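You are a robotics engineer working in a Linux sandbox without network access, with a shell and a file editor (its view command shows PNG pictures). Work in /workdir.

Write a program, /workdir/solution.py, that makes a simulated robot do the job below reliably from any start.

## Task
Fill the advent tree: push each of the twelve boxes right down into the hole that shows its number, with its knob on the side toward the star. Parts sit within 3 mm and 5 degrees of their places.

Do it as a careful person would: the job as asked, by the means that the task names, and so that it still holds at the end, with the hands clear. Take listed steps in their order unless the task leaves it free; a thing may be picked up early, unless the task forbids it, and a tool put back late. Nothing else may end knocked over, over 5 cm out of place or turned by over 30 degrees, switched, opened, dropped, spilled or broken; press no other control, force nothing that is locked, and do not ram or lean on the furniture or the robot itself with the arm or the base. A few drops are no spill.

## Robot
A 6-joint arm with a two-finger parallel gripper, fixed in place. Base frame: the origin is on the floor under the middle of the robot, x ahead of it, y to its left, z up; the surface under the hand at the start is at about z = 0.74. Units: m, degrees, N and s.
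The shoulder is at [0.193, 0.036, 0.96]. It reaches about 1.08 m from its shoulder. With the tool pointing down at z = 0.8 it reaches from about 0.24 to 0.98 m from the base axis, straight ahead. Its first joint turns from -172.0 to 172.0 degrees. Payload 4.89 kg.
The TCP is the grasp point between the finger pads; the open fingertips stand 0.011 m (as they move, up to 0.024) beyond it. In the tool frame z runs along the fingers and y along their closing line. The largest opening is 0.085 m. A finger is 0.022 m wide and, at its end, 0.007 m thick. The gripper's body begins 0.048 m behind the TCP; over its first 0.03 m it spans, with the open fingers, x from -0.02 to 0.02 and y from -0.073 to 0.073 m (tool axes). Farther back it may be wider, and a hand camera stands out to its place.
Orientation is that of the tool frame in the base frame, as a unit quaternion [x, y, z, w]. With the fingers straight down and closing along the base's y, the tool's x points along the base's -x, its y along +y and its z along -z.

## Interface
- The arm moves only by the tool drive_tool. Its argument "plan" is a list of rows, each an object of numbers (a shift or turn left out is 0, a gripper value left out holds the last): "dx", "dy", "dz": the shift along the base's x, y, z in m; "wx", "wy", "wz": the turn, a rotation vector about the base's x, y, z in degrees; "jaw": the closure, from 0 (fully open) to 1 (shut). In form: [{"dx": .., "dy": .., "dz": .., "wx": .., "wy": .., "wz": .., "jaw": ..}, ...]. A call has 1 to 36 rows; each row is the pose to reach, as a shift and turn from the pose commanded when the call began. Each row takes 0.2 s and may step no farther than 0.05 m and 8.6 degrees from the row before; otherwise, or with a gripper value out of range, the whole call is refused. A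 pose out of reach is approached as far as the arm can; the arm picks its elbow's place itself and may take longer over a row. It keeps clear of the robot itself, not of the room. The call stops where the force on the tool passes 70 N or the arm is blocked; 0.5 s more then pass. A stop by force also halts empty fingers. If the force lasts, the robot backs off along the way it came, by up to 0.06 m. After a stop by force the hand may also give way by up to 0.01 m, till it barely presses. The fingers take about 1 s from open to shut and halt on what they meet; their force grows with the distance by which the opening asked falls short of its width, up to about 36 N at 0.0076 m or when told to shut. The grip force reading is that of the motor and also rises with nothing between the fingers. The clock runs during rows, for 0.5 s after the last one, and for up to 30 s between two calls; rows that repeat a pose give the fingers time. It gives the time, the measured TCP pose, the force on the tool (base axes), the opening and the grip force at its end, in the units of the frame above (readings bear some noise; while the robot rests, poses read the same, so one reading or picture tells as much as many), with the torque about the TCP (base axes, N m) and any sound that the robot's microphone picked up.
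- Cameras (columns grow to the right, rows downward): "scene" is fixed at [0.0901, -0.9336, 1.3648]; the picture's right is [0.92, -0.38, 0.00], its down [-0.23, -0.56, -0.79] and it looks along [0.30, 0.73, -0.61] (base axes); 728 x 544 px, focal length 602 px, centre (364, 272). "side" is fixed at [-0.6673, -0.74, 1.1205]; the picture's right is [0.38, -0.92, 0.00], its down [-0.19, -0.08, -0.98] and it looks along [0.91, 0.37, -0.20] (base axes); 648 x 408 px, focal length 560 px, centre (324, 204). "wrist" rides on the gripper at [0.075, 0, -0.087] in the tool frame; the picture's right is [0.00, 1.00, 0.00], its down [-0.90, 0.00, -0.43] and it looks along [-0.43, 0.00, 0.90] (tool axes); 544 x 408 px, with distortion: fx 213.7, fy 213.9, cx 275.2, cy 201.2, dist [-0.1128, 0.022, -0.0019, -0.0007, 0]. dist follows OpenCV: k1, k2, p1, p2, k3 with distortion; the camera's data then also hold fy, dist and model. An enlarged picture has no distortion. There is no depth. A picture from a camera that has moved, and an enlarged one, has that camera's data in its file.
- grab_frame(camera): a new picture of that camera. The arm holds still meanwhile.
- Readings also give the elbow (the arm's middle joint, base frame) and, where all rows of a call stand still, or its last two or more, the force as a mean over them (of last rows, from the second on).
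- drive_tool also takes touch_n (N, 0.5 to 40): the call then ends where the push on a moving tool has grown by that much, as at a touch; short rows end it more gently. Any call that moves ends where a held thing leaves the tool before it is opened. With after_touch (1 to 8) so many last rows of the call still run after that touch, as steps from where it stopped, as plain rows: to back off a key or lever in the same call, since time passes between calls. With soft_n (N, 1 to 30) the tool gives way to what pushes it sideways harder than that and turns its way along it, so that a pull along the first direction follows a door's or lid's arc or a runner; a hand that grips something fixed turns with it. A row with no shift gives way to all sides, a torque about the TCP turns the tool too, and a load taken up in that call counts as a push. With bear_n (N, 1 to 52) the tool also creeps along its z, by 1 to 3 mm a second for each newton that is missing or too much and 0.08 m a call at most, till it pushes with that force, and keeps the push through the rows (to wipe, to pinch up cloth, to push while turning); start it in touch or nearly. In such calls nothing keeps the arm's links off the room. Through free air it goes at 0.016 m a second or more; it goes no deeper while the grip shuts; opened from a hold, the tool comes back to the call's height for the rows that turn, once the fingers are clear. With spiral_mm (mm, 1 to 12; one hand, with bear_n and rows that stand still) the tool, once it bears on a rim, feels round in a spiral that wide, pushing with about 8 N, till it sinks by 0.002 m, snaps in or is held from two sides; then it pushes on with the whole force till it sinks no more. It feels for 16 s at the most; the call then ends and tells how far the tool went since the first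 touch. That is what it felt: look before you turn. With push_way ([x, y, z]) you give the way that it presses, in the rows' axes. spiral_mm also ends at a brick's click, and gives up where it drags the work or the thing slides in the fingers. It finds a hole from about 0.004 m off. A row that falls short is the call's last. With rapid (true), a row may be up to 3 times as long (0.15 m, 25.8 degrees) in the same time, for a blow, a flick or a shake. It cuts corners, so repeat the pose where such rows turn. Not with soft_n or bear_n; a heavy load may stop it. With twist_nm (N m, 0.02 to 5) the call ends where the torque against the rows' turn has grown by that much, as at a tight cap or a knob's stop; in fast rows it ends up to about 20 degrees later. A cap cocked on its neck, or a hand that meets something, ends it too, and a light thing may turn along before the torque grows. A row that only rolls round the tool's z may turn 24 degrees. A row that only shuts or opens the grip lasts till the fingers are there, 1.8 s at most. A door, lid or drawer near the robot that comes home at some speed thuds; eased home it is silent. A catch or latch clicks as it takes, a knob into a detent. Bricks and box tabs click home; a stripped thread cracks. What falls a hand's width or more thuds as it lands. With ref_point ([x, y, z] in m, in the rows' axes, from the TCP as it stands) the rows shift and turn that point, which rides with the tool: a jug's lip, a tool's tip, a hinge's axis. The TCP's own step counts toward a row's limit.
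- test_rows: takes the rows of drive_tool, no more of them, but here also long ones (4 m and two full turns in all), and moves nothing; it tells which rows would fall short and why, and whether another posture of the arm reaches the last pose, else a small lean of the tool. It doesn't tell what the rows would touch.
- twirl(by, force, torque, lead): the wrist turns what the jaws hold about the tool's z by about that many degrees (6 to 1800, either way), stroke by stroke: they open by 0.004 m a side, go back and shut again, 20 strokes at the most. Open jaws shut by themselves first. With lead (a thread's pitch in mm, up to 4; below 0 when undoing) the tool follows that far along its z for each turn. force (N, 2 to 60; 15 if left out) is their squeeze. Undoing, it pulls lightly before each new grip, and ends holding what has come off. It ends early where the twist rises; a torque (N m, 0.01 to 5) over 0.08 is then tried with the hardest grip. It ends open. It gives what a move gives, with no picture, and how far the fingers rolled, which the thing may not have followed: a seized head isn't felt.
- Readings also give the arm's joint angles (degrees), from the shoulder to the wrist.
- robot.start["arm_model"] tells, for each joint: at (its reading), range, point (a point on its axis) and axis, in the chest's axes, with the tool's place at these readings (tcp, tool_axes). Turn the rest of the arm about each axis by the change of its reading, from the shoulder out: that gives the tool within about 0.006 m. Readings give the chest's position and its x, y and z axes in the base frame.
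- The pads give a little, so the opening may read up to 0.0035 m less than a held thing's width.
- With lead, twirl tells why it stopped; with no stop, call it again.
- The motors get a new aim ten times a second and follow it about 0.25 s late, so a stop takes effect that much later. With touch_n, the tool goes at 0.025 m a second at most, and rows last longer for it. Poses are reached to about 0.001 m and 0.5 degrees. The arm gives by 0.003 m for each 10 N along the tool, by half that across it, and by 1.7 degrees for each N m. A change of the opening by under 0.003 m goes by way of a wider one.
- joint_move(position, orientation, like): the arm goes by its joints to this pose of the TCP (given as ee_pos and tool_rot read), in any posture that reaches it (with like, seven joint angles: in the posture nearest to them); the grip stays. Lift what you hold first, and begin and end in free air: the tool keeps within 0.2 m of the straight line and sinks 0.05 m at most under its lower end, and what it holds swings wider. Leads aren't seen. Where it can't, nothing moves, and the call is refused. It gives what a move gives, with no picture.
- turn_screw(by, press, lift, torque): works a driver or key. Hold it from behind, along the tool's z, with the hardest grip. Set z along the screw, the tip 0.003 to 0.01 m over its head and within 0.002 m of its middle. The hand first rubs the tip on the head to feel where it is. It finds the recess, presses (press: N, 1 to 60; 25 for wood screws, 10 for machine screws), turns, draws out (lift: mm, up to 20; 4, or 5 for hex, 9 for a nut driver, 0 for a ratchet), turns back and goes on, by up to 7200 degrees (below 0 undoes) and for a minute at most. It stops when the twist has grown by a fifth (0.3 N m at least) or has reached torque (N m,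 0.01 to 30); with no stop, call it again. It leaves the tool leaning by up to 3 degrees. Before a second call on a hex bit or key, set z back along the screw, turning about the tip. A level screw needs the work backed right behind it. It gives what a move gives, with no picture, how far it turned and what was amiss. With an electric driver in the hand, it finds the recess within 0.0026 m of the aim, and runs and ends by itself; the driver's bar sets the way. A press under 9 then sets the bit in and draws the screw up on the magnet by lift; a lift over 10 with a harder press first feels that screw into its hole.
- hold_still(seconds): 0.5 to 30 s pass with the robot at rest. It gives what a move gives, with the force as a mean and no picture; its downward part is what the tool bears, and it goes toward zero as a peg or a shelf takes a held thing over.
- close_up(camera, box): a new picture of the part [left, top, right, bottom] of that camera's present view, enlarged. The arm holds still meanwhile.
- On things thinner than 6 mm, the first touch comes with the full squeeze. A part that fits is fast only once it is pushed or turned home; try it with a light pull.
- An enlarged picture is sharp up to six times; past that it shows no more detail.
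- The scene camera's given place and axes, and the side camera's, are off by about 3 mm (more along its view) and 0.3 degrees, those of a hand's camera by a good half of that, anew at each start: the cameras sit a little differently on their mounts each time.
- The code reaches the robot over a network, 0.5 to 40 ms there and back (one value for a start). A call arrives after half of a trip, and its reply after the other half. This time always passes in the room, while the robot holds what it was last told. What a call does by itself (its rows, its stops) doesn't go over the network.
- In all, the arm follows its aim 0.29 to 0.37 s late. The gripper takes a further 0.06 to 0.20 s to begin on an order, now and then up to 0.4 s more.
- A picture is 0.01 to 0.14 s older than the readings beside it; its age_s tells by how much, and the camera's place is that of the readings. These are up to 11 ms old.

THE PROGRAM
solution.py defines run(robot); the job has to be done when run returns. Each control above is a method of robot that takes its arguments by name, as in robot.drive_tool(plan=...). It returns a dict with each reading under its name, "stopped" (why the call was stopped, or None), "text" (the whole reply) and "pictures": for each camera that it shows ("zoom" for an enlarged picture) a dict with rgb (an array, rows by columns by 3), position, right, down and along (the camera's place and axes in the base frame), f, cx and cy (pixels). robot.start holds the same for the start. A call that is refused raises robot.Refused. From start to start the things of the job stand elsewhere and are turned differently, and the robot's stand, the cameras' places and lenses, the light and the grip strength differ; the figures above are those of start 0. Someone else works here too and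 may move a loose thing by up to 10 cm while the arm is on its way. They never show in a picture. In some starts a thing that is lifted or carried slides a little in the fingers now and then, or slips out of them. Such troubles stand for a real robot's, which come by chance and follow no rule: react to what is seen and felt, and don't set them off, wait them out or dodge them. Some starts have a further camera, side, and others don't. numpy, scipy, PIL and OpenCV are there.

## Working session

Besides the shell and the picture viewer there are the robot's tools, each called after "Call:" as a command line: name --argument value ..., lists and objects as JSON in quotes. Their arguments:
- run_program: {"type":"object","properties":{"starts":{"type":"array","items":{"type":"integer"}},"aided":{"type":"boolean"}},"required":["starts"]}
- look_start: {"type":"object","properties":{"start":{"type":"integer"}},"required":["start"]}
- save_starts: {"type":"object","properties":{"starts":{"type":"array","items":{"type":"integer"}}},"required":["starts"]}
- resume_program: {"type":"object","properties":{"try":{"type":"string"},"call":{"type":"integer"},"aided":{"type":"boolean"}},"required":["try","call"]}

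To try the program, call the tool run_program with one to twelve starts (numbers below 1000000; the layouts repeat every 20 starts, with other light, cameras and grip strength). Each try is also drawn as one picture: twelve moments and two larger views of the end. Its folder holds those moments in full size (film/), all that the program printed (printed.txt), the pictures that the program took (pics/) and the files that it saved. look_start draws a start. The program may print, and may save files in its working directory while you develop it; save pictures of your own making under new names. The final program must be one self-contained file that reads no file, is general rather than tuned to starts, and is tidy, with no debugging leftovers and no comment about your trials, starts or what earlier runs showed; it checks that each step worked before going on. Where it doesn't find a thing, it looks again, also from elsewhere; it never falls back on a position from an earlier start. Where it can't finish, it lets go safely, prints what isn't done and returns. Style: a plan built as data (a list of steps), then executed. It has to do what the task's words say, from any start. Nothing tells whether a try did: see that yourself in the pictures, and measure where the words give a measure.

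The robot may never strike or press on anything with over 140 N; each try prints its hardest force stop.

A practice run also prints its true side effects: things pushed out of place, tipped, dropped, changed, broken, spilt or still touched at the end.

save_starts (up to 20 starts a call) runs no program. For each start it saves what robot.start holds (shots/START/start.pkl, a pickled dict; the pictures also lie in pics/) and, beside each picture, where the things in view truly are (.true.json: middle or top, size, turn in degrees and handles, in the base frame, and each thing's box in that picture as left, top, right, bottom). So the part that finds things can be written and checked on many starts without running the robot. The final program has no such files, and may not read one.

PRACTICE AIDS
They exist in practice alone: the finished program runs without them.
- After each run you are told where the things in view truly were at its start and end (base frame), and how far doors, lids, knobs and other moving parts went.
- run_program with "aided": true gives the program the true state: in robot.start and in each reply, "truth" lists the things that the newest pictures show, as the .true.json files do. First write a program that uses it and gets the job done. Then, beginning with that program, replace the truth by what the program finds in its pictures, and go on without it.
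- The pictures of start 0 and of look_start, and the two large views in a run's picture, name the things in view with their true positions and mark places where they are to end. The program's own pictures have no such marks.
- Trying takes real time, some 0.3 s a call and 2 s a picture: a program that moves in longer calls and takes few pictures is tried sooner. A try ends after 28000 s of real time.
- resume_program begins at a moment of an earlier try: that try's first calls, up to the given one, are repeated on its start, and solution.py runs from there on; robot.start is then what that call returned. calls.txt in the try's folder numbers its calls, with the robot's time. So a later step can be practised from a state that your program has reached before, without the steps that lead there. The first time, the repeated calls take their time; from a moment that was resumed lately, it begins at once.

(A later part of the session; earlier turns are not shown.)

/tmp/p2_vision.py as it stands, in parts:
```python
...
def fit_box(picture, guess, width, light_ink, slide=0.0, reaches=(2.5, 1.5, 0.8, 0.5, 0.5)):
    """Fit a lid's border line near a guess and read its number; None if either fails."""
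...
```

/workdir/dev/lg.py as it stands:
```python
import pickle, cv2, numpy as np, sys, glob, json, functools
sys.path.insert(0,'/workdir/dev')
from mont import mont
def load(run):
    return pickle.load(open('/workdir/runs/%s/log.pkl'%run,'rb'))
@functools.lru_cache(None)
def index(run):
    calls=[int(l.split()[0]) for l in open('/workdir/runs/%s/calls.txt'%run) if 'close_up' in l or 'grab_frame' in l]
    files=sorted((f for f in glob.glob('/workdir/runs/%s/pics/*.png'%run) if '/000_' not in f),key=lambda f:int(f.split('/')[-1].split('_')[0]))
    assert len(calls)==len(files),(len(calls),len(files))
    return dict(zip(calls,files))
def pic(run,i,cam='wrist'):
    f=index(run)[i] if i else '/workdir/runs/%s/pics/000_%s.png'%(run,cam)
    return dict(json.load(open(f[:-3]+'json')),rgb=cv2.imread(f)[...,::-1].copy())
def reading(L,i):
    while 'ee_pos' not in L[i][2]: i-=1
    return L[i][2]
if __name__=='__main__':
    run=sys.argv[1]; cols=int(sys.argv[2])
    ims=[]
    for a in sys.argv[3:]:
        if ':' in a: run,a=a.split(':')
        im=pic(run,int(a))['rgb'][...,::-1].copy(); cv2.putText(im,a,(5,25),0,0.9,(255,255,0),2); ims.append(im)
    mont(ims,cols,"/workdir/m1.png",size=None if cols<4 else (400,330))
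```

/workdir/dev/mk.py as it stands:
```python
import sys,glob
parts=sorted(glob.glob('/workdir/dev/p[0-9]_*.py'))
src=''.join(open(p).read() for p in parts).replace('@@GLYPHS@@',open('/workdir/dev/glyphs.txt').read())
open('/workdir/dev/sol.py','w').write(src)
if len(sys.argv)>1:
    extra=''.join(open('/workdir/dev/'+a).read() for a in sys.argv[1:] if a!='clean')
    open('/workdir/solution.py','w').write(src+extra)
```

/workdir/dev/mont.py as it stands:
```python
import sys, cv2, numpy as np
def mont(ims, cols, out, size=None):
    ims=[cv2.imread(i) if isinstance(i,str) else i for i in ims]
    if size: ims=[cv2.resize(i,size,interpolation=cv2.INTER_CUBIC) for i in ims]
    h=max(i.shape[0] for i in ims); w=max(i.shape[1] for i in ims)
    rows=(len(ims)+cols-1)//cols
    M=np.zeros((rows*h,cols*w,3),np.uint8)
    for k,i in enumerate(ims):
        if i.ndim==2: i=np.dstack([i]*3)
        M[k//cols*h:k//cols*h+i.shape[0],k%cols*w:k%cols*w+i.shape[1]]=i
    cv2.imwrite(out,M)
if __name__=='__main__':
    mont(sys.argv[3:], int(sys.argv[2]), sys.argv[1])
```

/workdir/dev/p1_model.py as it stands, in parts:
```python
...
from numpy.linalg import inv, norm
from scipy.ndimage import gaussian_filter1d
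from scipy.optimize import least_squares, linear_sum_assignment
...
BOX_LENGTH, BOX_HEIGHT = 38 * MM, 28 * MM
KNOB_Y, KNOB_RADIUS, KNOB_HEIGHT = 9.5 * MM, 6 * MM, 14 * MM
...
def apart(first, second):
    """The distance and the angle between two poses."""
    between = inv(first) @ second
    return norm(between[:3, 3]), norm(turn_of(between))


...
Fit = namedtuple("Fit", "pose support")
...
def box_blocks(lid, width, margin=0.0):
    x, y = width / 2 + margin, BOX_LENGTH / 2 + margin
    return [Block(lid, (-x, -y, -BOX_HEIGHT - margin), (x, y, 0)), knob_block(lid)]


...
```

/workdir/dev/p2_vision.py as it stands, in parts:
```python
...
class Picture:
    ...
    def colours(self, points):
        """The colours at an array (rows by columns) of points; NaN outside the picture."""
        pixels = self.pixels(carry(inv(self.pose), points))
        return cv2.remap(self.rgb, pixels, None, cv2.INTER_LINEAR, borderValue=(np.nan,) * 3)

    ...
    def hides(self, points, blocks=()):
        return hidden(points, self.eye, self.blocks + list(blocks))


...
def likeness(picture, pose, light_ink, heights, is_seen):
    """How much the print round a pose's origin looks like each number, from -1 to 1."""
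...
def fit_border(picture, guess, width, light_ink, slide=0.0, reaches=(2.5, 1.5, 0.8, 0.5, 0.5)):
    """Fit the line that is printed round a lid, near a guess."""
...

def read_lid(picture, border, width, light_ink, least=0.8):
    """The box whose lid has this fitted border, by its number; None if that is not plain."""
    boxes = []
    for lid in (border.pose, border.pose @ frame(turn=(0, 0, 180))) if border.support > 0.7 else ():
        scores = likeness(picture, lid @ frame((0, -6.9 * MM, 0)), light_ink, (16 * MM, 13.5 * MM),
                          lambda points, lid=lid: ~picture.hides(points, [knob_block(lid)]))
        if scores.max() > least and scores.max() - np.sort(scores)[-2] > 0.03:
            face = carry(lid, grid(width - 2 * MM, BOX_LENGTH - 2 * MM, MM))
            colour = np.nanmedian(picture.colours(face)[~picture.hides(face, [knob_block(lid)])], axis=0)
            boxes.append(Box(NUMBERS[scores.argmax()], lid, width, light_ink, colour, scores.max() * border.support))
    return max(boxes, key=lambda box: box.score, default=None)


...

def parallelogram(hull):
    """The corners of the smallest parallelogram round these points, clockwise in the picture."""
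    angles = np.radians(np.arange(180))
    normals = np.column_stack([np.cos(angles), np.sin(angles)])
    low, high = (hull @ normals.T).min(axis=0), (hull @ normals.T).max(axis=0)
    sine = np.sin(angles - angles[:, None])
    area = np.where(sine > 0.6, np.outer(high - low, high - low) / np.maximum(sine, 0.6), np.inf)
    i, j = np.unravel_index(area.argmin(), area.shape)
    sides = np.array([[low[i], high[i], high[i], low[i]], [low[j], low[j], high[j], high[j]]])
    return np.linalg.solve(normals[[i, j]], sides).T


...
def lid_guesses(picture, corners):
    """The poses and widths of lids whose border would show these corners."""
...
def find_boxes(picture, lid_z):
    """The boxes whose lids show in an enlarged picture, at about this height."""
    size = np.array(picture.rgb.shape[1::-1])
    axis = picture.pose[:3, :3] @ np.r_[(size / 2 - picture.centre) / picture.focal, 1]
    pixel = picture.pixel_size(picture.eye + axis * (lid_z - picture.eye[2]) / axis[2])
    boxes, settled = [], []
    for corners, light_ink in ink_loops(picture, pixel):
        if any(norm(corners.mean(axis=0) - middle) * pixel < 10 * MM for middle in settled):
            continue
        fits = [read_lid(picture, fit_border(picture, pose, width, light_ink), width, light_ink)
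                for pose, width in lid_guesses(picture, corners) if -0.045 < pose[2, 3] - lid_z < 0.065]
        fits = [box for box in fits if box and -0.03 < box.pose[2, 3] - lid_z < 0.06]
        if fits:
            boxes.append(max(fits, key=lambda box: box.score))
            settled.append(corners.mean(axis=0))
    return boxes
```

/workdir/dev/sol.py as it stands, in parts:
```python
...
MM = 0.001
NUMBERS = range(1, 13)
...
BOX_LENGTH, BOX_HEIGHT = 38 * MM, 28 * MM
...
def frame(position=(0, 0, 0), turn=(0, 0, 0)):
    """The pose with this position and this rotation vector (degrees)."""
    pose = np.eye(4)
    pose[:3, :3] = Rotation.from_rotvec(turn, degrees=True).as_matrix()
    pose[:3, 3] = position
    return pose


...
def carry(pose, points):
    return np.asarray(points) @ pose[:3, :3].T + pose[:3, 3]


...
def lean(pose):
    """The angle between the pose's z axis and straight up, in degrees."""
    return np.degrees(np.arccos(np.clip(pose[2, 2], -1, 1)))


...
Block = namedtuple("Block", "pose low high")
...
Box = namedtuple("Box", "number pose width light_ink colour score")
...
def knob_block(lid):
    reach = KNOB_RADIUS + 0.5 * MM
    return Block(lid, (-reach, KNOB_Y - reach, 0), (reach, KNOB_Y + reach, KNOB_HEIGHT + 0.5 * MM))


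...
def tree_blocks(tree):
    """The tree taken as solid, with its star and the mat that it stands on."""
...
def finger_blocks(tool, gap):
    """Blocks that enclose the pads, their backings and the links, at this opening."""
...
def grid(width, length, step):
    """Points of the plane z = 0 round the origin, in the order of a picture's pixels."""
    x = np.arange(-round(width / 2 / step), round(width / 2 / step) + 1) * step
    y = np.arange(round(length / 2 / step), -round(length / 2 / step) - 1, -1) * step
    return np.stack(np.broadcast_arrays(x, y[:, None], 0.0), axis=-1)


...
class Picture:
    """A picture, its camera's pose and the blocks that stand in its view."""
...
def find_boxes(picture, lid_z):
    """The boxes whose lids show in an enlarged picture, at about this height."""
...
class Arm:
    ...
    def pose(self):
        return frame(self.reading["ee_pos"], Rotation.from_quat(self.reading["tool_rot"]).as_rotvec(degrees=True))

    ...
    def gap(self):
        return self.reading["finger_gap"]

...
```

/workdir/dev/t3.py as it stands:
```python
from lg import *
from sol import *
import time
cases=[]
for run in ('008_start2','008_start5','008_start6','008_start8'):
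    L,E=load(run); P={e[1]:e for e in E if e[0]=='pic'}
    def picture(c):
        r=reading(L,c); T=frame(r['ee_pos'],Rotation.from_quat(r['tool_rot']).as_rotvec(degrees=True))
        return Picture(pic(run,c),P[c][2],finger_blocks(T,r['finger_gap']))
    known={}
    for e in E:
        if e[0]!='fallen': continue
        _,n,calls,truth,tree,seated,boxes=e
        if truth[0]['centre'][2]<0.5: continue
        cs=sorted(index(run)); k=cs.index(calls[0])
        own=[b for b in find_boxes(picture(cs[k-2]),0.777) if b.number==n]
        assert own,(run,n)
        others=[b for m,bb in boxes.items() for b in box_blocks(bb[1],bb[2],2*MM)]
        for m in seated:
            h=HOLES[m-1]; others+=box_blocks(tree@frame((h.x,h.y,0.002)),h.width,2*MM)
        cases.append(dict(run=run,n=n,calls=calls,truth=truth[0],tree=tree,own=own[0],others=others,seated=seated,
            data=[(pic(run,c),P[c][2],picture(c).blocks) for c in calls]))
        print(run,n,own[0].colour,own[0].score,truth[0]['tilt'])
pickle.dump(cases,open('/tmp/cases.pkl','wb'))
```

View /workdir/start0/pics/000_scene.png

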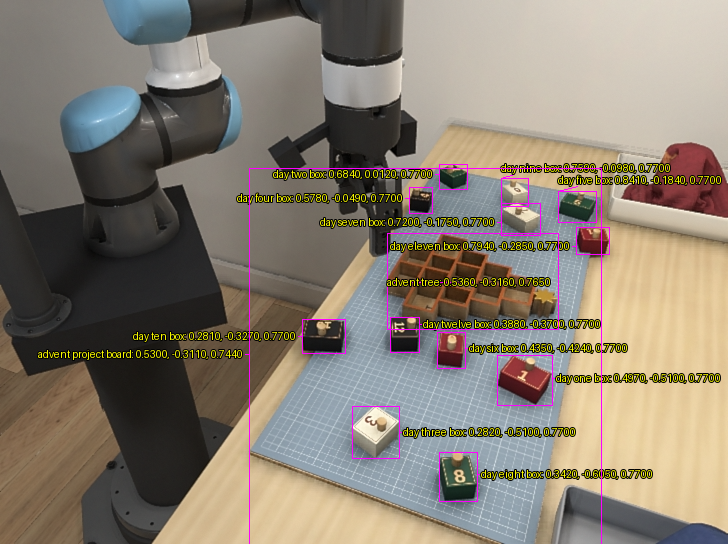

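```bash
cd /workdir/dev; python3 mk.py; cat > t4.py <<'E'
from lg import *
from sol import *
import sol
run='008_start2'
L,E=load(run); P={e[1]:e for e in E if e[0]=='pic'}
for e in E:
    if e[0]!='fallen': continue
    _,n,calls,truth,tree,seated,boxes=e
    cs=sorted(index(run)); k=cs.index(calls[0])
    for c in cs[k-2:k]:
        r=reading(L,c); T=frame(r['ee_pos'],Rotation.from_quat(r['tool_rot']).as_rotvec(degrees=True))
        out=[]
        for blocks in (finger_blocks(T,r['finger_gap']),[Block(*b) for b in P[c][3]],[]):
            p=Picture(pic(run,c),P[c][2],blocks)
            out.append([(b.number,round(b.score,2)) for b in find_boxes(p,0.777)])
        print(n,c,r['finger_gap'],r['ee_pos'],out)
E
python3 t4.py
```

```text
6 136 0.0276 [0.4555, -0.6195, 0.8549] [[(6, np.float64(0.68))], [(6, np.float64(0.68))], [(6, np.float64(0.68))]]
6 139 0.0113 [0.4529, -0.6198, 0.8028] [[], [], []]
8 156 0.0274 [0.4879, -0.7143, 0.8552] [[(8, np.float64(0.68))], [(8, np.float64(0.68))], [(8, np.float64(0.68))]]
8 160 0.0114 [0.4878, -0.7168, 0.8028] [[], [], []]
7 177 0.0274 [0.6932, -0.2739, 0.8555] [[(7, np.float64(0.83))], [(7, np.float64(0.83))], [(7, np.float64(0.83))]]
7 181 0.0111 [0.692, -0.274, 0.8021] [[(7, np.float64(0.75))], [(7, np.float64(0.75))], []]
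5 199 0.0274 [0.8265, -0.3372, 0.8549] [[(5, np.float64(0.84))], [(5, np.float64(0.84))], [(5, np.float64(0.84))]]
5 203 0.0112 [0.8273, -0.3371, 0.8022] [[(5, np.float64(0.75))], [(5, np.float64(0.75))], []]
10 224 0.0275 [0.2533, -0.6185, 0.8545] [[(10, np.float64(0.85))], [(10, np.float64(0.85))], [(10, np.float64(0.85))]]
10 228 0.0111 [0.2538, -0.6164, 0.803] [[(10, np.float64(0.76))], [(10, np.float64(0.76))], []]
4 256 0.0273 [0.7208, -0.2595, 0.8557] [[(4, np.float64(0.69))], [(4, np.float64(0.69))], [(4, np.float64(0.69))]]
4 260 0.0113 [0.7182, -0.2594, 0.8023] [[], [], []]
1 280 0.0278 [0.5146, -0.5704, 0.8553] [[(1, np.float64(0.85))], [(1, np.float64(0.85))], [(1, np.float64(0.85))]]
1 283 0.0113 [0.5137, -0.5727, 0.8019] [[(1, np.float64(0.74))], [(1, np.float64(0.74))], []]
9 303 0.0275 [0.757, -0.1917, 0.8562] [[(9, np.float64(0.69))], [(9, np.float64(0.69))], [(9, np.float64(0.69))]]
9 306 0.011 [0.7564, -0.1922, 0.8023] [[], [], []]
12 326 0.0277 [0.3085, -0.4545, 0.855] [[(12, np.float64(0.78))], [(12, np.float64(0.78))], [(12, np.float64(0.78))]]
12 330 0.0111 [0.3068, -0.4549, 0.8033] [[(12, np.float64(0.72))], [(12, np.float64(0.72))], []]
2 351 0.0276 [0.6594, -0.0863, 0.8539] [[(2, np.float64(0.78))], [(2, np.float64(0.78))], [(2, np.float64(0.78))]]
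2 355 0.0109 [0.658, -0.0869, 0.8022] [[(2, np.float64(0.72))], [(2, np.float64(0.72))], []]
```

```bash
cd /workdir/dev; grep -n "saw" ../runs/008_start2/printed.txt | sed -n 20,30p; diff v1/p1_model.py p1_model.py | head -120
```

```text
69:   #254 saw 4:[ 714. -251.  777.] l0 h-147 s0.77 9:[ 747. -190.  777.] l0 h-98 s0.77
70:   #256 saw 4:[ 714. -252.  777.] l0 h-147 s0.97
76:   #280 saw 1:[ 516. -581.  777.] l0 h15 s0.98
82:   #303 saw 9:[ 747. -191.  777.] l0 h-98 s0.98
88:   #326 saw 12:[ 315. -460.  777.] l0 h58 s0.98
94:   #351 saw 2:[659. -96. 777.] l0 h2 s0.98
22a23
> STAR_SIZE = 36 * MM
28c29
< FINGERTIP = 24 * MM
---
> FINGERTIP, FINGER_WIDTH, FULL_OPENING = 24 * MM, 22 * MM, 85 * MM
104c105
< Box = namedtuple("Box", "number pose width light_ink score")
---
> Box = namedtuple("Box", "number pose width light_ink colour score")
155a157
> RIM_MIDDLE = Outline(RIM.points - RIM.normals * WALL / 2, RIM.normals)
168,176c170,194
< def box_blocks(lid, width):
<     x, y = width / 2 + 0.5 * MM, BOX_LENGTH / 2 + 0.5 * MM
<     return [Block(lid, (-x, -y, -BOX_HEIGHT - MM), (x, y, 0)), knob_block(lid)]
< 
< 
< def hand_blocks(tool, gap):
<     """Blocks that enclose the fingers and their links, at this opening."""
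<     tip = FINGERTIP + MM - 13 * MM * (gap / 0.085) ** 3
<     blocks = []
---
> def box_blocks(lid, width, margin=0.0):
>     x, y = width / 2 + margin, BOX_LENGTH / 2 + margin
>     return [Block(lid, (-x, -y, -BOX_HEIGHT - margin), (x, y, 0)), knob_block(lid)]
> 
> 
> def tree_blocks(tree):
>     """The tree taken as solid, with its star and the mat that it stands on."""
>     blocks = [Block(tree, (-2, -2, -1), (2, 2, -TREE_HEIGHT))]
>     for row in {hole.y for hole in HOLES}:
>         x = max(hole.x + (hole.width + PLAY) / 2 for hole in HOLES if hole.y == row) + WALL
>         y = (BOX_LENGTH + PLAY) / 2 + WALL
>         blocks.append(Block(tree, (-x, row - y, -1), (x, row + y, 0)))
>     top = max(block.high[1] for block in blocks[1:])
>     return blocks + [Block(tree, (-STAR_SIZE / 2, top, -1), (STAR_SIZE / 2, top + STAR_SIZE, 0))]
> 
> 
> def fingertip(gap):
>     """How far the fingertips stand beyond the TCP at this opening."""
>     return FINGERTIP - 13 * MM * (max(gap, 0) / FULL_OPENING) ** 2.3
> 
> 
> def finger_blocks(tool, gap):
>     """Blocks that enclose the pads, their backings and the links, at this opening."""
>     tip, face = fingertip(gap), gap / 2
>     blocks = [Block(tool, (-0.021, -0.04, -0.08), (0.021, 0.04, -0.047))]
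178,180c196,198
<         blocks += [Block(side, (-0.012, gap / 2 - MM, -0.02), (0.012, gap / 2 + 0.008, tip)),
<                    Block(side, (-0.009, gap / 2, -0.02), (0.009, gap / 2 + 0.017, tip - 0.004)),
<                    Block(side, (-0.021, gap / 2 - MM, -0.06), (0.021, 0.075, tip - 0.036))]
---
>         blocks += [Block(side, (-0.012, face - MM, tip - 0.04), (0.012, face + 0.008, tip + MM)),
>                    Block(side, (-0.009, face, tip - 0.04), (0.009, face + 0.016, tip - 0.004)),
>                    Block(side, (-0.021, face - MM, -0.06), (0.021, 0.075, tip - 0.038))]
181a200,224
> 
> 
> def hand_points(gap):
>     """Points all over the hand in the tool's frame, with the camera and the plug opposite it."""
>     mounts = [Block(np.eye(4), (-0.068, -0.025, -0.11), (0.105, 0.025, -0.086)),
>               Block(np.eye(4), (-0.045, -0.075, -0.11), (0.045, 0.075, -0.1))]
>     return points_in(finger_blocks(np.eye(4), gap) + mounts)
> 
> 
> def points_in(blocks, spacing=11 * MM):
>     lattices = []
>     for block in blocks:
>         lines = [np.linspace(low, high, int((high - low) / spacing) + 2) for low, high in zip(block.low, block.high)]
>         lattices.append(carry(block.pose, list(product(*lines))))
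>     return np.vstack(lattices)
> 
> 
> def clearance(points, blocks):
>     """The least distance from the points to the blocks; below 0 if a point lies inside one."""
>     least = np.inf
>     for block in blocks:
>         local = carry(inv(block.pose), points)
>         beyond = np.maximum(block.low - local, local - block.high)
>         least = min(least, (norm(np.maximum(beyond, 0), axis=1) + np.minimum(beyond.max(axis=1), 0)).min())
>     return least
```

```bash
cd /workdir/dev; python3 - <<'E'
import re
s=open('p2_vision.py').read()
a=s.index('def read_lid('); b=s.index('def parallelogram(')
s=s[:a]+'''def fit_box(picture, guess, width, light_ink, slide=0.0, least=0.8):
    """Fit a lid's border line near a guess and read its number; None if either fails."""
    lid, support = fit_border(picture, guess, width, light_ink, slide)
    if support < 0.7:
        return None
    scores = likeness(picture, lid @ frame((0, -6.9 * MM, 0)), light_ink, (16 * MM, 13.5 * MM),
                      lambda points: ~picture.hides(points, [knob_block(lid)]))
    if not (scores.max() > least and scores.max() - np.sort(scores)[-2] > 0.03):
        return None
    face = carry(lid, grid(width - 2 * MM, BOX_LENGTH - 2 * MM, MM))
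    colour = np.nanmedian(picture.colours(face)[~picture.hides(face, [knob_block(lid)])], axis=0)
    return Box(NUMBERS[scores.argmax()], lid, width, light_ink, colour, scores.max() * support)


def refit_box(picture, box, guess, slide):
    """A known box as it shows near a guess of its pose; None if it is not there."""
    seen = fit_box(picture, guess, box.width, box.light_ink, slide, least=0.6)
    return seen._replace(colour=box.colour) if seen and seen.number == box.number else None


'''+s[b:]
a=s.index('        fits = [read_lid('); b=s.index('        fits = [box for box in fits if box')
s=s[:a]+'''        borders = [(fit_border(picture, pose, width, light_ink), width)
                   for pose, width in lid_guesses(picture, corners) if -0.045 < pose[2, 3] - lid_z < 0.065]
        fits = [fit_box(picture, border.pose @ frame(turn=(0, 0, turn)), width, light_ink)
                for border, width in borders if border.support > 0.5 for turn in (0, 180)]
'''+s[b:]
open('p2_vision.py','w').write(s)
E
python3 mk.py; python3 t3.py > /dev/null; cat > t5.py <<'E'
from lg import *
from sol import *
import time
C=pickle.load(open('/tmp/cases.pkl','rb'))
for i,c in enumerate(C):
    out=[];t=time.time()
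    for d in c['data']:
        p=Picture(*d)
        out.append(' '.join('l%.0f/s%.2f/d%.0f'%(lean(b.pose),b.score,1000*norm(carry(b.pose,(0,0,-0.007))-c['truth']['centre'])) for b in find_boxes(p,0.777) if b.number==c['n']) or '-')
    print(i,c['run'][-1],c['n'],'%.2f'%c['own'].score,c['truth']['tilt'],c['truth']['centre'][2],out,'%.1fs'%(time.time()-t),flush=True)
E
python3 t5.py
```

```text
0 2 6 0.97 26 0.799 ['l26/s0.97/d1', 'l26/s0.97/d1', '-', 'l26/s0.97/d1', 'l26/s0.97/d1'] 18.8s
1 2 8 0.97 90 0.766 ['-', '-', 'l90/s0.98/d1', '-', '-'] 6.6s
2 2 7 0.97 0 0.802 ['l0/s0.97/d1', 'l0/s0.97/d1', 'l0/s0.96/d1', '-', 'l0/s0.96/d0'] 8.9s
3 2 5 0.97 0 0.77 ['l0/s0.97/d1', 'l0/s0.97/d1', '-', 'l0/s0.97/d0', 'l0/s0.97/d1'] 12.2s
4 2 10 0.98 90 0.759 ['-', '-', '-', '-', '-'] 4.3s
5 2 4 0.97 90 0.768 ['-', '-', 'l90/s0.97/d1', '-', '-'] 17.3s
6 2 1 0.98 0 0.77 ['l0/s0.98/d1', 'l0/s0.98/d1', 'l0/s0.98/d1', 'l0/s0.98/d1', '-'] 10.1s
7 2 9 0.98 0 0.77 ['l0/s0.97/d0', 'l0/s0.96/d1', '-', 'l0/s0.96/d0', 'l0/s0.96/d0'] 15.9s
8 2 2 0.98 13 0.764 ['l12/s0.98/d1', 'l13/s0.97/d1', '-', 'l13/s0.98/d1', 'l13/s0.97/d1'] 12.8s
9 5 7 0.97 0 0.802 ['l0/s0.97/d2', 'l0/s0.96/d2', 'l0/s0.95/d1', '-', 'l0/s0.97/d2'] 3.4s
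10 5 12 0.98 90 0.8 ['-', '-', '-', '-', '-'] 6.5s
11 5 4 0.97 14 0.802 ['l14/s0.95/d1', 'l14/s0.97/d1', 'l14/s0.91/d1', '-', 'l14/s0.96/d1'] 7.4s
12 5 10 0.98 0 0.77 ['l0/s0.98/d1', 'l0/s0.98/d1', 'l0/s0.98/d1', 'l0/s0.97/d1', '-'] 7.1s
13 5 5 0.97 90 0.759 ['-', '-', '-', '-', '-'] 0.2s
14 5 2 0.97 15 0.767 ['l15/s0.97/d1', 'l15/s0.97/d2', '-', 'l15/s0.97/d1', 'l15/s0.97/d1'] 10.5s
15 5 9 0.97 0 0.77 ['l0/s0.96/d1', 'l0/s0.97/d2', '-', 'l0/s0.96/d0', 'l0/s0.96/d1'] 9.9s
16 5 11 0.98 0 0.77 ['l0/s0.96/d1', 'l0/s0.98/d1', '-', 'l0/s0.98/d1', 'l0/s0.98/d1'] 12.2s
17 5 8 0.98 90 0.757 ['-', '-', '-', '-', 'l90/s0.69/d2'] 0.8s
18 6 3 0.96 0 0.802 ['l0/s0.96/d1', 'l0/s0.96/d1', 'l0/s0.96/d1', '-', 'l0/s0.97/d2'] 6.6s
19 6 9 0.98 80 0.79 ['-', '-', 'l80/s0.97/d1', '-', '-'] 3.3s
20 6 12 0.98 37 0.795 ['l37/s0.95/d0', '-', 'l37/s0.98/d2', 'l37/s0.98/d2', 'l37/s0.97/d1'] 25.1s
21 6 6 0.97 0 0.77 ['l0/s0.97/d1', 'l0/s0.98/d0', 'l0/s0.98/d1', 'l0/s0.98/d1', '-'] 9.8s
22 6 10 0.98 0 0.77 ['l0/s0.98/d1', 'l0/s0.98/d1', 'l0/s0.98/d1', 'l0/s0.98/d1', '-'] 6.6s
23 6 7 0.97 0 0.77 ['l1/s0.96/d0', 'l0/s0.96/d1', '-', 'l0/s0.94/d1', 'l0/s0.96/d1'] 4.4s
24 6 5 0.98 0 0.77 ['l0/s0.96/d0', 'l0/s0.97/d0', '-', 'l0/s0.97/d1', 'l0/s0.97/d1'] 8.6s
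25 8 5 0.98 4 0.803 ['l4/s0.98/d1', 'l4/s0.98/d1', 'l4/s0.98/d1', '-', 'l4/s0.98/d1'] 18.6s
26 8 11 0.98 90 0.768 ['-', '-', '-', '-', '-'] 22.6s
27 8 9 0.97 90 0.768 ['-', '-', '-', '-', '-'] 8.0s
28 8 1 0.98 0 0.77 ['l0/s0.98/d1', 'l0/s0.98/d1', 'l0/s0.98/d2', 'l0/s0.98/d1', 'l0/s0.98/d1'] 10.6s
29 8 8 0.98 90 0.757 ['-', '-', '-', '-', '-'] 0.3s
30 8 6 0.97 0 0.77 ['l0/s0.97/d1', 'l0/s0.97/d1', 'l0/s0.97/d2', 'l0/s0.97/d2', '-'] 11.0s
```

```bash
cd /workdir/dev; cat > t6.py <<'E'
from lg import *
C=pickle.load(open('/tmp/cases.pkl','rb')) if 0 else None
from sol import *
C=pickle.load(open('/tmp/cases.pkl','rb'))
ims=[]
for i in map(int,sys.argv[1:]):
    for d in C[i]['data']:
        im=cv2.resize(d[0]['rgb'][...,::-1],(300,240)); cv2.putText(im,str(i),(5,25),0,0.9,(255,255,0),2); ims.append(im)
cv2.imwrite('/workdir/m1.png',np.vstack([np.hstack(ims[k:k+5]) for k in range(0,len(ims),5)]))
E
python3 t6.py 4 10 13 26 27 29
```

```text
(no output)
```

View /workdir/m1.png

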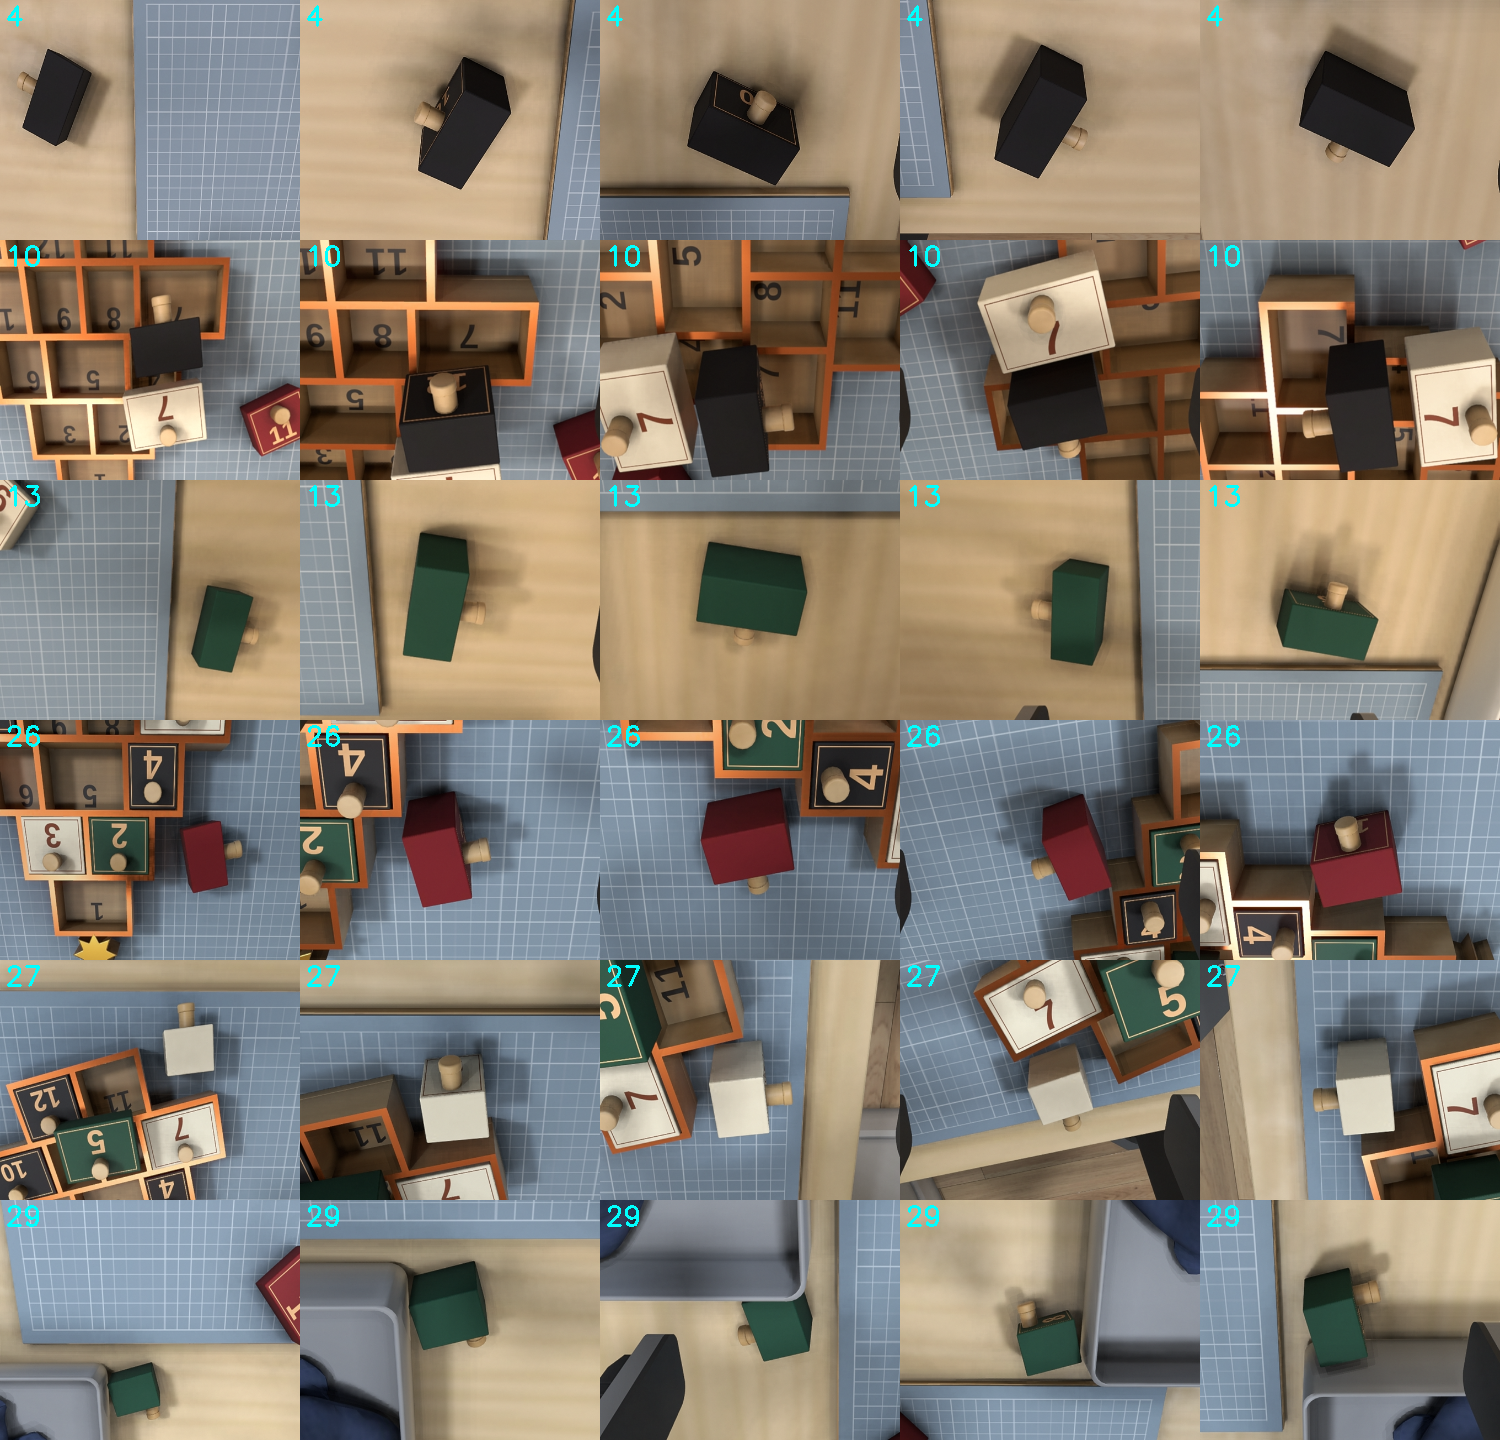

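```bash
cd /workdir/dev; cat > t7.py <<'E'
from lg import *
from sol import *
C=pickle.load(open('/tmp/cases.pkl','rb'))
out={}
for i,c in enumerate(C):
    best=None
    for d in c['data']:
        for b in find_boxes(Picture(*d),0.777):
            if b.number==c['n'] and (best is None or b.score>best.score): best=b
        if best and best.score>0.9: break
    out[i]=best
pickle.dump(out,open('/tmp/poses.pkl','wb'))
E
python3 t7.py; cat > t8.py <<'E'
from lg import *
from sol import *
np.set_printoptions(suppress=True,precision=2,linewidth=200)
C=pickle.load(open('/tmp/cases.pkl','rb')); B=pickle.load(open('/tmp/poses.pkl','rb'))
rows=[]
for i,c in enumerate(C):
    b=B[i]
    if b is None: continue
    col=c['own'].colour; faces=[]
    for d in c['data']:
        p=Picture(*d); e=carry(inv(b.pose),p.eye); h=np.array([b.width/2,0.019,0.014])
        for ax,s in product(range(3),(-1,1)):
            if (e-(0,0,-0.014))[ax]*s/norm(e)<0.15: continue
            g=np.array(list(product(*[[s] if k==ax else np.linspace(-0.7,0.7,6) for k in range(3)])))*h+(0,0,-0.014)
            pts=carry(b.pose,g)[None]
            ok=~p.hides(pts,c['others']+(tree_blocks(c['tree'])))
            if ok.sum()<10: continue
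            faces.append(np.nanmedian(p.colours(pts)[ok],axis=0))
    faces=np.array(faces); r=np.log((faces+8)/(col+8)); sh=r.mean(1); hue=r-sh[:,None]
    rows.append((int(col.argmax()*1000+col[0]),'%d r%s col %s shade %.2f..%.2f  r-b %.2f..%.2f  g %.2f..%.2f'%(i,c['run'][-1],col.round(),sh.min(),sh.max(),(hue[:,0]-hue[:,2]).min(),(hue[:,0]-hue[:,2]).max(),hue[:,1].min(),hue[:,1].max())+' dark %s'%faces[sh.argmin()].round()))
for r in sorted(rows): print(r[1])
E
python3 t8.py
```

```text
5 r2 col [43. 40. 39.] shade -0.85..-0.13  r-b -0.15..0.12  g -0.02..0.00 dark [14. 13. 12.]
20 r6 col [47. 45. 47.] shade -0.83..-0.12  r-b -0.01..0.24  g -0.05..0.01 dark [16. 15. 16.]
11 r5 col [51. 47. 45.] shade -0.88..0.29  r-b -0.05..0.32  g -0.06..0.01 dark [19. 15. 12.]
12 r5 col [54. 50. 48.] shade -1.03..0.21  r-b -0.10..0.03  g -0.03..0.01 dark [13. 13. 13.]
30 r8 col [111.  41.  46.] shade -0.70..0.29  r-b -0.18..-0.02  g -0.02..0.06 dark [49. 16. 20.]
0 r2 col [114.  42.  44.] shade -0.83..0.15  r-b -0.19..0.28  g -0.09..0.11 dark [47. 14. 14.]
21 r6 col [117.  45.  51.] shade -0.86..0.16  r-b -0.27..0.09  g -0.05..0.09 dark [47. 14. 17.]
6 r2 col [118.  44.  47.] shade -0.92..0.14  r-b -0.26..0.04  g -0.04..0.10 dark [44. 12. 14.]
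16 r5 col [130.  51.  51.] shade -0.85..0.10  r-b -0.09..0.13  g -0.08..0.03 dark [54. 16. 17.]
28 r8 col [131.  60.  66.] shade -0.87..0.02  r-b -0.03..0.18  g -0.06..0.00 dark [51. 20. 23.]
7 r2 col [170. 155. 135.] shade -0.48..0.10  r-b -0.09..0.14  g -0.01..0.00 dark [104.  93.  78.]
23 r6 col [195. 178. 164.] shade -0.75..0.17  r-b -0.08..0.01  g -0.00..0.00 dark [87. 80. 74.]
19 r6 col [197. 180. 165.] shade -0.80..0.05  r-b -0.03..0.38  g -0.03..0.00 dark [105.  75.  57.]
18 r6 col [201. 185. 173.] shade -0.75..0.17  r-b -0.04..0.28  g -0.02..0.01 dark [106.  81.  67.]
2 r2 col [208. 192. 169.] shade -0.90..0.11  r-b -0.06..0.23  g -0.03..0.00 dark [91. 71. 58.]
15 r5 col [209. 190. 161.] shade -0.67..0.18  r-b -0.06..0.05  g -0.01..0.00 dark [100.  94.  81.]
9 r5 col [212. 194. 166.] shade -0.67..0.22  r-b -0.07..0.13  g -0.01..0.01 dark [110.  94.  78.]
3 r2 col [38. 61. 46.] shade -0.59..0.28  r-b -0.17..0.17  g -0.11..0.01 dark [17. 29. 23.]
8 r2 col [39. 63. 48.] shade -0.65..0.10  r-b -0.07..0.16  g -0.10..0.03 dark [18. 28. 21.]
25 r8 col [40. 68. 55.] shade -0.71..0.34  r-b -0.07..0.50  g -0.19..0.02 dark [18. 29. 20.]
24 r6 col [44. 64. 54.] shade -0.70..0.18  r-b -0.17..0.04  g -0.06..0.05 dark [18. 27. 24.]
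1 r2 col [52. 73. 61.] shade -1.06..-0.07  r-b -0.14..0.51  g -0.07..0.08 dark [20. 18. 11.]
17 r5 col [51. 76. 59.] shade -0.66..0.06  r-b -0.09..0.34  g -0.06..0.05 dark [24. 36. 24.]
14 r5 col [62. 83. 66.] shade -0.74..-0.13  r-b -0.15..0.08  g -0.02..0.10 dark [27. 36. 26.]
22 r6 col [52. 49. 54.] shade -1.12..0.08  r-b -0.03..0.24  g -0.01..0.02 dark [13. 11. 11.]
```

```bash
cd /workdir/dev; cat > p2b_shape.py <<'E'


# ---------------------------------------------------------------- seeing a box that has fallen over

def tints(colours, colour):
    """How colours differ from a box's in shade, warmth and greenness; its own faces keep within 1."""
    red, green, blue = np.moveaxis(np.log((colours + 8) / (colour + 8)), -1, 0)
    return np.stack([((red + green + blue) / 3 + 0.35) / 0.75, (red - blue - 0.05) / 0.25,
                     (green - (red + blue) / 2) / 0.12], axis=-1)


def kinship(tint):
    """From 0 to 1: how well a tint suits a face of the box, lit or in shade."""
    return np.exp(-tint[..., 0] ** 6 / 2 - (tint[..., 1:] ** 2).sum(axis=-1) / 2)


def colour_spots(picture, place, colour, blocks):
    """The middles of box-sized patches of this colour round a place, apart from the blocks."""
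    points = carry(place, grid(0.24, 0.18, MM))
    level = np.nan_to_num(kinship(tints(picture.colours(points), colour)))
    level = np.float32(level * ~picture.hides(points - (0, 0, 0) , blocks))
    contrast = cv2.blur(level, (21, 21)) - cv2.blur(level, (91, 91))
    peaks = (contrast > 0.3) & (contrast == cv2.dilate(contrast, np.ones((51, 51))))
    return points[peaks][np.argsort(-contrast[peaks])]


class Silhouettes:
    """Maps, from -1 to 1, of where a box of this colour shows in pictures of the same place."""

    def __init__(self, pictures, box, middle, blocks):
        self.pictures, self.half = pictures, np.array([box.width, BOX_LENGTH, BOX_HEIGHT]) / 2
        cells, kinships, masks, around = [], [], [], []
        for picture in pictures:
            small = cv2.resize(picture.rgb, None, fx=1 / 3, fy=1 / 3, interpolation=cv2.INTER_AREA)
            pixels = np.dstack(np.indices(small.shape[:2])[::-1]) * 3 + 1
            rays = np.dstack([(pixels - picture.centre) / picture.focal, np.ones(small.shape[:2])])
            rays = rays / norm(rays, axis=2, keepdims=True) @ picture.pose[:3, :3].T
            tint = tints(small, box.colour)
            cells.append(np.ravel_multi_index(np.moveaxis(np.int32(tint * 8 + 32), -1, 0), (64,) * 3, mode="clip"))
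            kinships.append(kinship(tint))
            masks.append(~picture.hides(picture.eye + rays, blocks))
            around.append(cells[-1][masks[-1] & (norm(np.cross(middle - picture.eye, rays), axis=2) > 0.05)])
        around = np.concatenate(around)
        common = gaussian_filter(np.bincount(around, minlength=64 ** 3).reshape((64,) * 3) / len(around), 1).ravel()
        self.maps = []
        for cell, near, mask in zip(cells, kinships, masks):
            level = 2 * near / (near + 0.15 + 4000 * common[cell]) - 1
            self.maps.append(np.pad(np.float32(np.where(mask, level, np.minimum(level, 0))), 1, constant_values=-0.2))

    def levels(self, points):
        """What each map says at these points."""
        for picture, level in zip(self.pictures, self.maps):
            pixels = (picture.pixels(carry(inv(picture.pose), points)) + 2) / 3
            yield picture.eye, cv2.remap(level, pixels, None, cv2.INTER_LINEAR, borderMode=cv2.BORDER_REPLICATE)

    def cover(self, middles, turns, grown=0.0):
        """For each placing of the body: the area of box that it covers less what else, and its whole area."""
        steps = np.linspace(-0.9, 0.9, 6)
        normals = np.vstack([np.eye(3), -np.eye(3)])
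        faces = np.array([np.roll(list(product([side], steps, steps)), axis, axis=1)
                          for side in (1, -1) for axis in range(3)]) * (self.half + grown)
        knob = np.array(list(product((-3, 3), (-3, 3), (4, 8, 12)))) * MM + (0, KNOB_Y, self.half[2])
        points = middles[:, None] + np.vstack([*faces, knob]) @ turns.transpose(0, 2, 1)
        areas = 4 * np.prod(self.half + grown) / np.tile(self.half + grown, 2)
        covered = whole = 0
        for eye, level in self.levels(points):
            local = np.einsum("nij,ni->nj", turns, eye - middles)
            facing = np.maximum(local @ normals.T - np.tile(self.half, 2), 0) / norm(local, axis=1, keepdims=True)
            body = level[:, :-len(knob)].reshape(len(turns), 6, -1).mean(axis=2)
            knob_seen = np.minimum(facing[:, 2] * 5, 1) * 2 * KNOB_RADIUS * KNOB_HEIGHT
            covered += (facing * body) @ areas - 2 * knob_seen * np.maximum(level[:, -len(knob):], 0).mean(axis=1)
            whole += facing @ areas
        return covered, whole


def fit_shape(pictures, box, near, blocks):
    """The pose of a box in any posture near a point, from its colour in views from all round."""
    views, random = Silhouettes(pictures, box, near, blocks), np.random.default_rng(0)
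    space = np.stack([grid(0.08, 0.08, 2 * MM).reshape(-1, 3) + near + (0, 0, z * MM) for z in range(-30, 41, 2)])
    solid = gaussian_filter(sum(level for _, level in views.levels(space)).reshape(len(space), 41, 41), 4)
    turns = Rotation.random(2000, random_state=random).as_matrix()
    middles = np.tile(space.reshape(-1, 3)[solid.argmax()], (len(turns), 1))
    keep = np.argsort(-views.cover(middles, turns)[0])[:60]
    middles, turns = middles[keep], turns[keep]
    for stage, spread in enumerate(np.geomspace(1, 0.06, 24)):
        count, brood = len(turns), 800 // len(turns)
        jumps = random.normal(size=(count, brood, 6)) * spread * (np.arange(brood) > 0)[:, None]
        jumps = jumps.reshape(-1, 6)
        middles = np.repeat(middles, brood, axis=0) + jumps[:, :3] * 2.5 * MM
        turns = Rotation.from_rotvec(jumps[:, 3:] * 12, degrees=True).as_matrix() @ np.repeat(turns, brood, axis=0)
        covered = views.cover(middles, turns)[0]
        keep = covered.reshape(count, brood).argmax(axis=1) + np.arange(count) * brood
        keep = keep[np.argsort(-covered[keep])][:max(4, round(count * 0.85))]
        middles, turns = middles[keep], turns[keep]
    (inside, area), (wider, wider_area) = (views.cover(middles[:1], turns[:1], grown) for grown in (0, 5 * MM))
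    body = frame(middles[0], Rotation.from_matrix(turns[0]).as_rotvec(degrees=True))
    return Fit(body @ frame((0, 0, BOX_HEIGHT / 2)), float((inside / area - (wider - inside) / (wider_area - area))[0]) / 2)
E
sed -i 's/from scipy.ndimage import gaussian_filter1d/from scipy.ndimage import gaussian_filter, gaussian_filter1d/' p1_model.py
sed -i "s#p\[0-9\]_\*.py#p[0-9]*_*.py#" mk.py; python3 - <<'E'
import glob; print(sorted(glob.glob('/workdir/dev/p[0-9]*_*.py')))
E
python3 mk.py
cat > t9.py <<'E'
from lg import *
from sol import *
import time
np.set_printoptions(suppress=True,precision=1,linewidth=200)
C=pickle.load(open('/tmp/cases.pkl','rb')); B=pickle.load(open('/tmp/poses.pkl','rb'))
ims=[]
def draw(im,p,pose,w,sc):
    for blk in box_blocks(pose,w):
        c=np.array(list(product(*zip(blk.low,blk.high)))); px=p.pixels(carry(inv(p.pose),carry(blk.pose,c)))*sc
        for a in range(8):
            for b in (1,2,4):
                if not a&b: cv2.line(im,tuple(map(int,px[a])),tuple(map(int,px[a|b])),(0,255,255),1)
for i in (map(int,sys.argv[1:]) if sys.argv[1:] else range(len(C))):
    c=C[i]; ps=[Picture(*d) for d in c['data']]
    others=list(c['others'])
    for j in range(i):
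        if C[j]['run']==c['run'] and B[j] is not None: others+=box_blocks(B[j].pose,B[j].width,2*MM)
    place=frame(np.r_[np.array(c['truth']['centre'][:2])+(0.02,-0.01),0.785])
    spots=colour_spots(ps[0],place,c['own'].colour,others)
    sd=[round(norm(s[:2]-c['truth']['centre'][:2])*1000) for s in spots]
    near=spots[np.argmin(sd)] if sd and min(sd)<40 else np.r_[c['truth']['centre'][:2],0.785]
    t=time.time(); fit=fit_shape(ps,c['own'],near,others); t=time.time()-t
    d=(carry(fit.pose,(0,0,-0.007))-c['truth']['centre'])*1000
    print(i,c['n'],'spots',sd,'q %.2f'%fit.support,'lean %.0f/%d'%(lean(fit.pose),c['truth']['tilt']),d,'' if B[i] is None else '%.1f mm %.0f deg'%tuple(np.array(apart(fit.pose,B[i].pose))*(1000,1)),'%.1fs'%t,flush=True)
    if sys.argv[1:]:
        S=Silhouettes(ps,c['own'],near,others)
        for k,(p,m) in enumerate(zip(ps,S.maps)):
            im=np.uint8(p.rgb[...,::-1]) if k in (0,) else cv2.cvtColor(np.uint8(cv2.resize(m[1:-1,1:-1],p.rgb.shape[1::-1])*127+127),cv2.COLOR_GRAY2BGR)
            sc=np.array([300,220])/im.shape[1::-1]; im=cv2.resize(im,(300,220),interpolation=cv2.INTER_AREA); draw(im,p,fit.pose,c['own'].width,sc); cv2.putText(im,str(i),(5,25),0,0.9,(255,255,0),2); ims.append(im)
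if ims: cv2.imwrite('/workdir/m1.png',np.vstack([np.hstack(ims[k:k+5]) for k in range(0,len(ims),5)]))
E
python3 t9.py
```

```text
['/workdir/dev/p1_model.py', '/workdir/dev/p2_vision.py', '/workdir/dev/p2b_shape.py', '/workdir/dev/p3_arm.py', '/workdir/dev/p4_job.py']
0 6 spots [13, 60] q 0.66 lean 113/26 [ -1.2  -2.5 -13.1] 23.5 mm 119 deg 7.6s
1 8 spots [9] q 0.84 lean 87/90 [ 9.2 10.6  0.5] 27.5 mm 177 deg 4.8s
2 7 spots [16, 55] q 0.59 lean 120/0 [-1.4  3.6 -6.7] 19.8 mm 179 deg 4.3s
3 5 spots [18, 15] q 0.65 lean 134/0 [  4.2   8.  -22.8] 37.0 mm 135 deg 4.6s
4 10 spots [10] q 0.88 lean 92/90 [ 0.8  0.5 -0.4]  3.9s
5 4 spots [8, 87] q 0.80 lean 92/90 [-0.2  0.7 -1.6] 1.9 mm 3 deg 3.5s
6 1 spots [15, 13] q 0.77 lean 85/0 [ 2.2  5.9 -8.7] 19.5 mm 85 deg 3.6s
7 9 spots [104, 13, 80] q 0.91 lean 174/0 [ -0.   -0.3 -13.9] 27.6 mm 178 deg 5.2s
8 2 spots [10] q 0.86 lean 166/13 [  1.2  -0.6 -13.8] 27.7 mm 178 deg 4.0s
9 7 spots [17, 78, 70, 101, 100] q 0.54 lean 124/0 [ -4.1  -0.1 -16.6] 29.3 mm 170 deg 3.8s
10 12 spots [14] q 0.79 lean 87/90 [12.2 -8.8  0.4]  4.4s
11 4 spots [118, 9] q 0.54 lean 100/14 [ -2.3  -4.4 -11.9] 22.5 mm 120 deg 4.6s
12 10 spots [17] q 0.70 lean 88/0 [  7.3   3.1 -11.6] 23.8 mm 89 deg 3.9s
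13 5 spots [25] q 0.94 lean 89/90 [ 1.  -1.7  1. ]  4.7s
14 2 spots [16] q 0.80 lean 162/15 [  2.3  -2.9 -13.5] 27.7 mm 178 deg 4.2s
15 9 spots [87, 13] q 0.94 lean 176/0 [  0.2  -0.7 -13.3] 27.0 mm 177 deg 4.6s
16 11 spots [12] q 0.76 lean 80/0 [ -6.   -4.9 -13.2] 23.8 mm 80 deg 3.9s
17 8 spots [18] q 0.81 lean 86/90 [ 1.5 -1.8 -0.5] 1.2 mm 90 deg 4.1s
18 3 spots [61, 18] q 0.79 lean 176/0 [ -0.8  -1.5 -13.2] 27.0 mm 178 deg 4.2s
19 9 spots [67, 3, 74] q 0.35 lean 81/80 [-0.5 -0.7  1.3] 1.0 mm 83 deg 5.3s
20 12 spots [19] q 0.54 lean 118/37 [ -4.8  -1.7 -14.7] 24.8 mm 179 deg 4.9s
21 6 spots [8] q 0.72 lean 92/0 [  6.    2.9 -11.4] 23.4 mm 122 deg 4.1s
22 10 spots [15] q 0.54 lean 77/0 [  3.7   6.2 -14.2] 24.4 mm 78 deg 5.5s
23 7 spots [17, 15] q 1.12 lean 178/0 [ -0.8  -0.9 -11.8] 25.8 mm 180 deg 4.1s
24 5 spots [18] q 0.77 lean 139/0 [  3.9  -0.8 -13.6] 27.1 mm 142 deg 4.8s
25 5 spots [19] q 0.49 lean 106/4 [ -2.4   6.9 -20.7] 31.9 mm 124 deg 4.2s
26 11 spots [7] q 0.96 lean 87/90 [-0.5  1.2  0.7]  4.7s
27 9 spots [6, 109, 57, 76, 68] q 0.60 lean 90/90 [0.2 0.9 0.9]  5.5s
28 1 spots [18, 17] q 0.51 lean 92/0 [ 0.2 11.  -9.9] 23.7 mm 121 deg 4.6s
29 8 spots [17] q 0.85 lean 89/90 [-0.4  0.4  0.8]  3.9s
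30 6 spots [10] q 0.81 lean 88/0 [  3.4  -4.  -10.9] 22.2 mm 119 deg 3.7s
```

```bash
cd /workdir/dev; python3 t9.py 1 10 19 27 3 20 26
```

```text
1 8 spots [9] q 0.84 lean 87/90 [ 9.2 10.6  0.5] 27.5 mm 177 deg 8.4s
10 12 spots [14] q 0.79 lean 87/90 [12.2 -8.8  0.4]  7.2s
19 9 spots [67, 3, 74] q 0.35 lean 81/80 [-0.5 -0.7  1.3] 1.0 mm 83 deg 6.2s
27 9 spots [6, 109, 57, 76, 68] q 0.60 lean 90/90 [0.2 0.9 0.9]  7.5s
3 5 spots [18, 15] q 0.65 lean 134/0 [  4.2   8.  -22.8] 37.0 mm 135 deg 7.1s
20 12 spots [19] q 0.54 lean 118/37 [ -4.8  -1.7 -14.7] 24.8 mm 179 deg 6.3s
26 11 spots [7] q 0.96 lean 87/90 [-0.5  1.2  0.7]  5.5s
```

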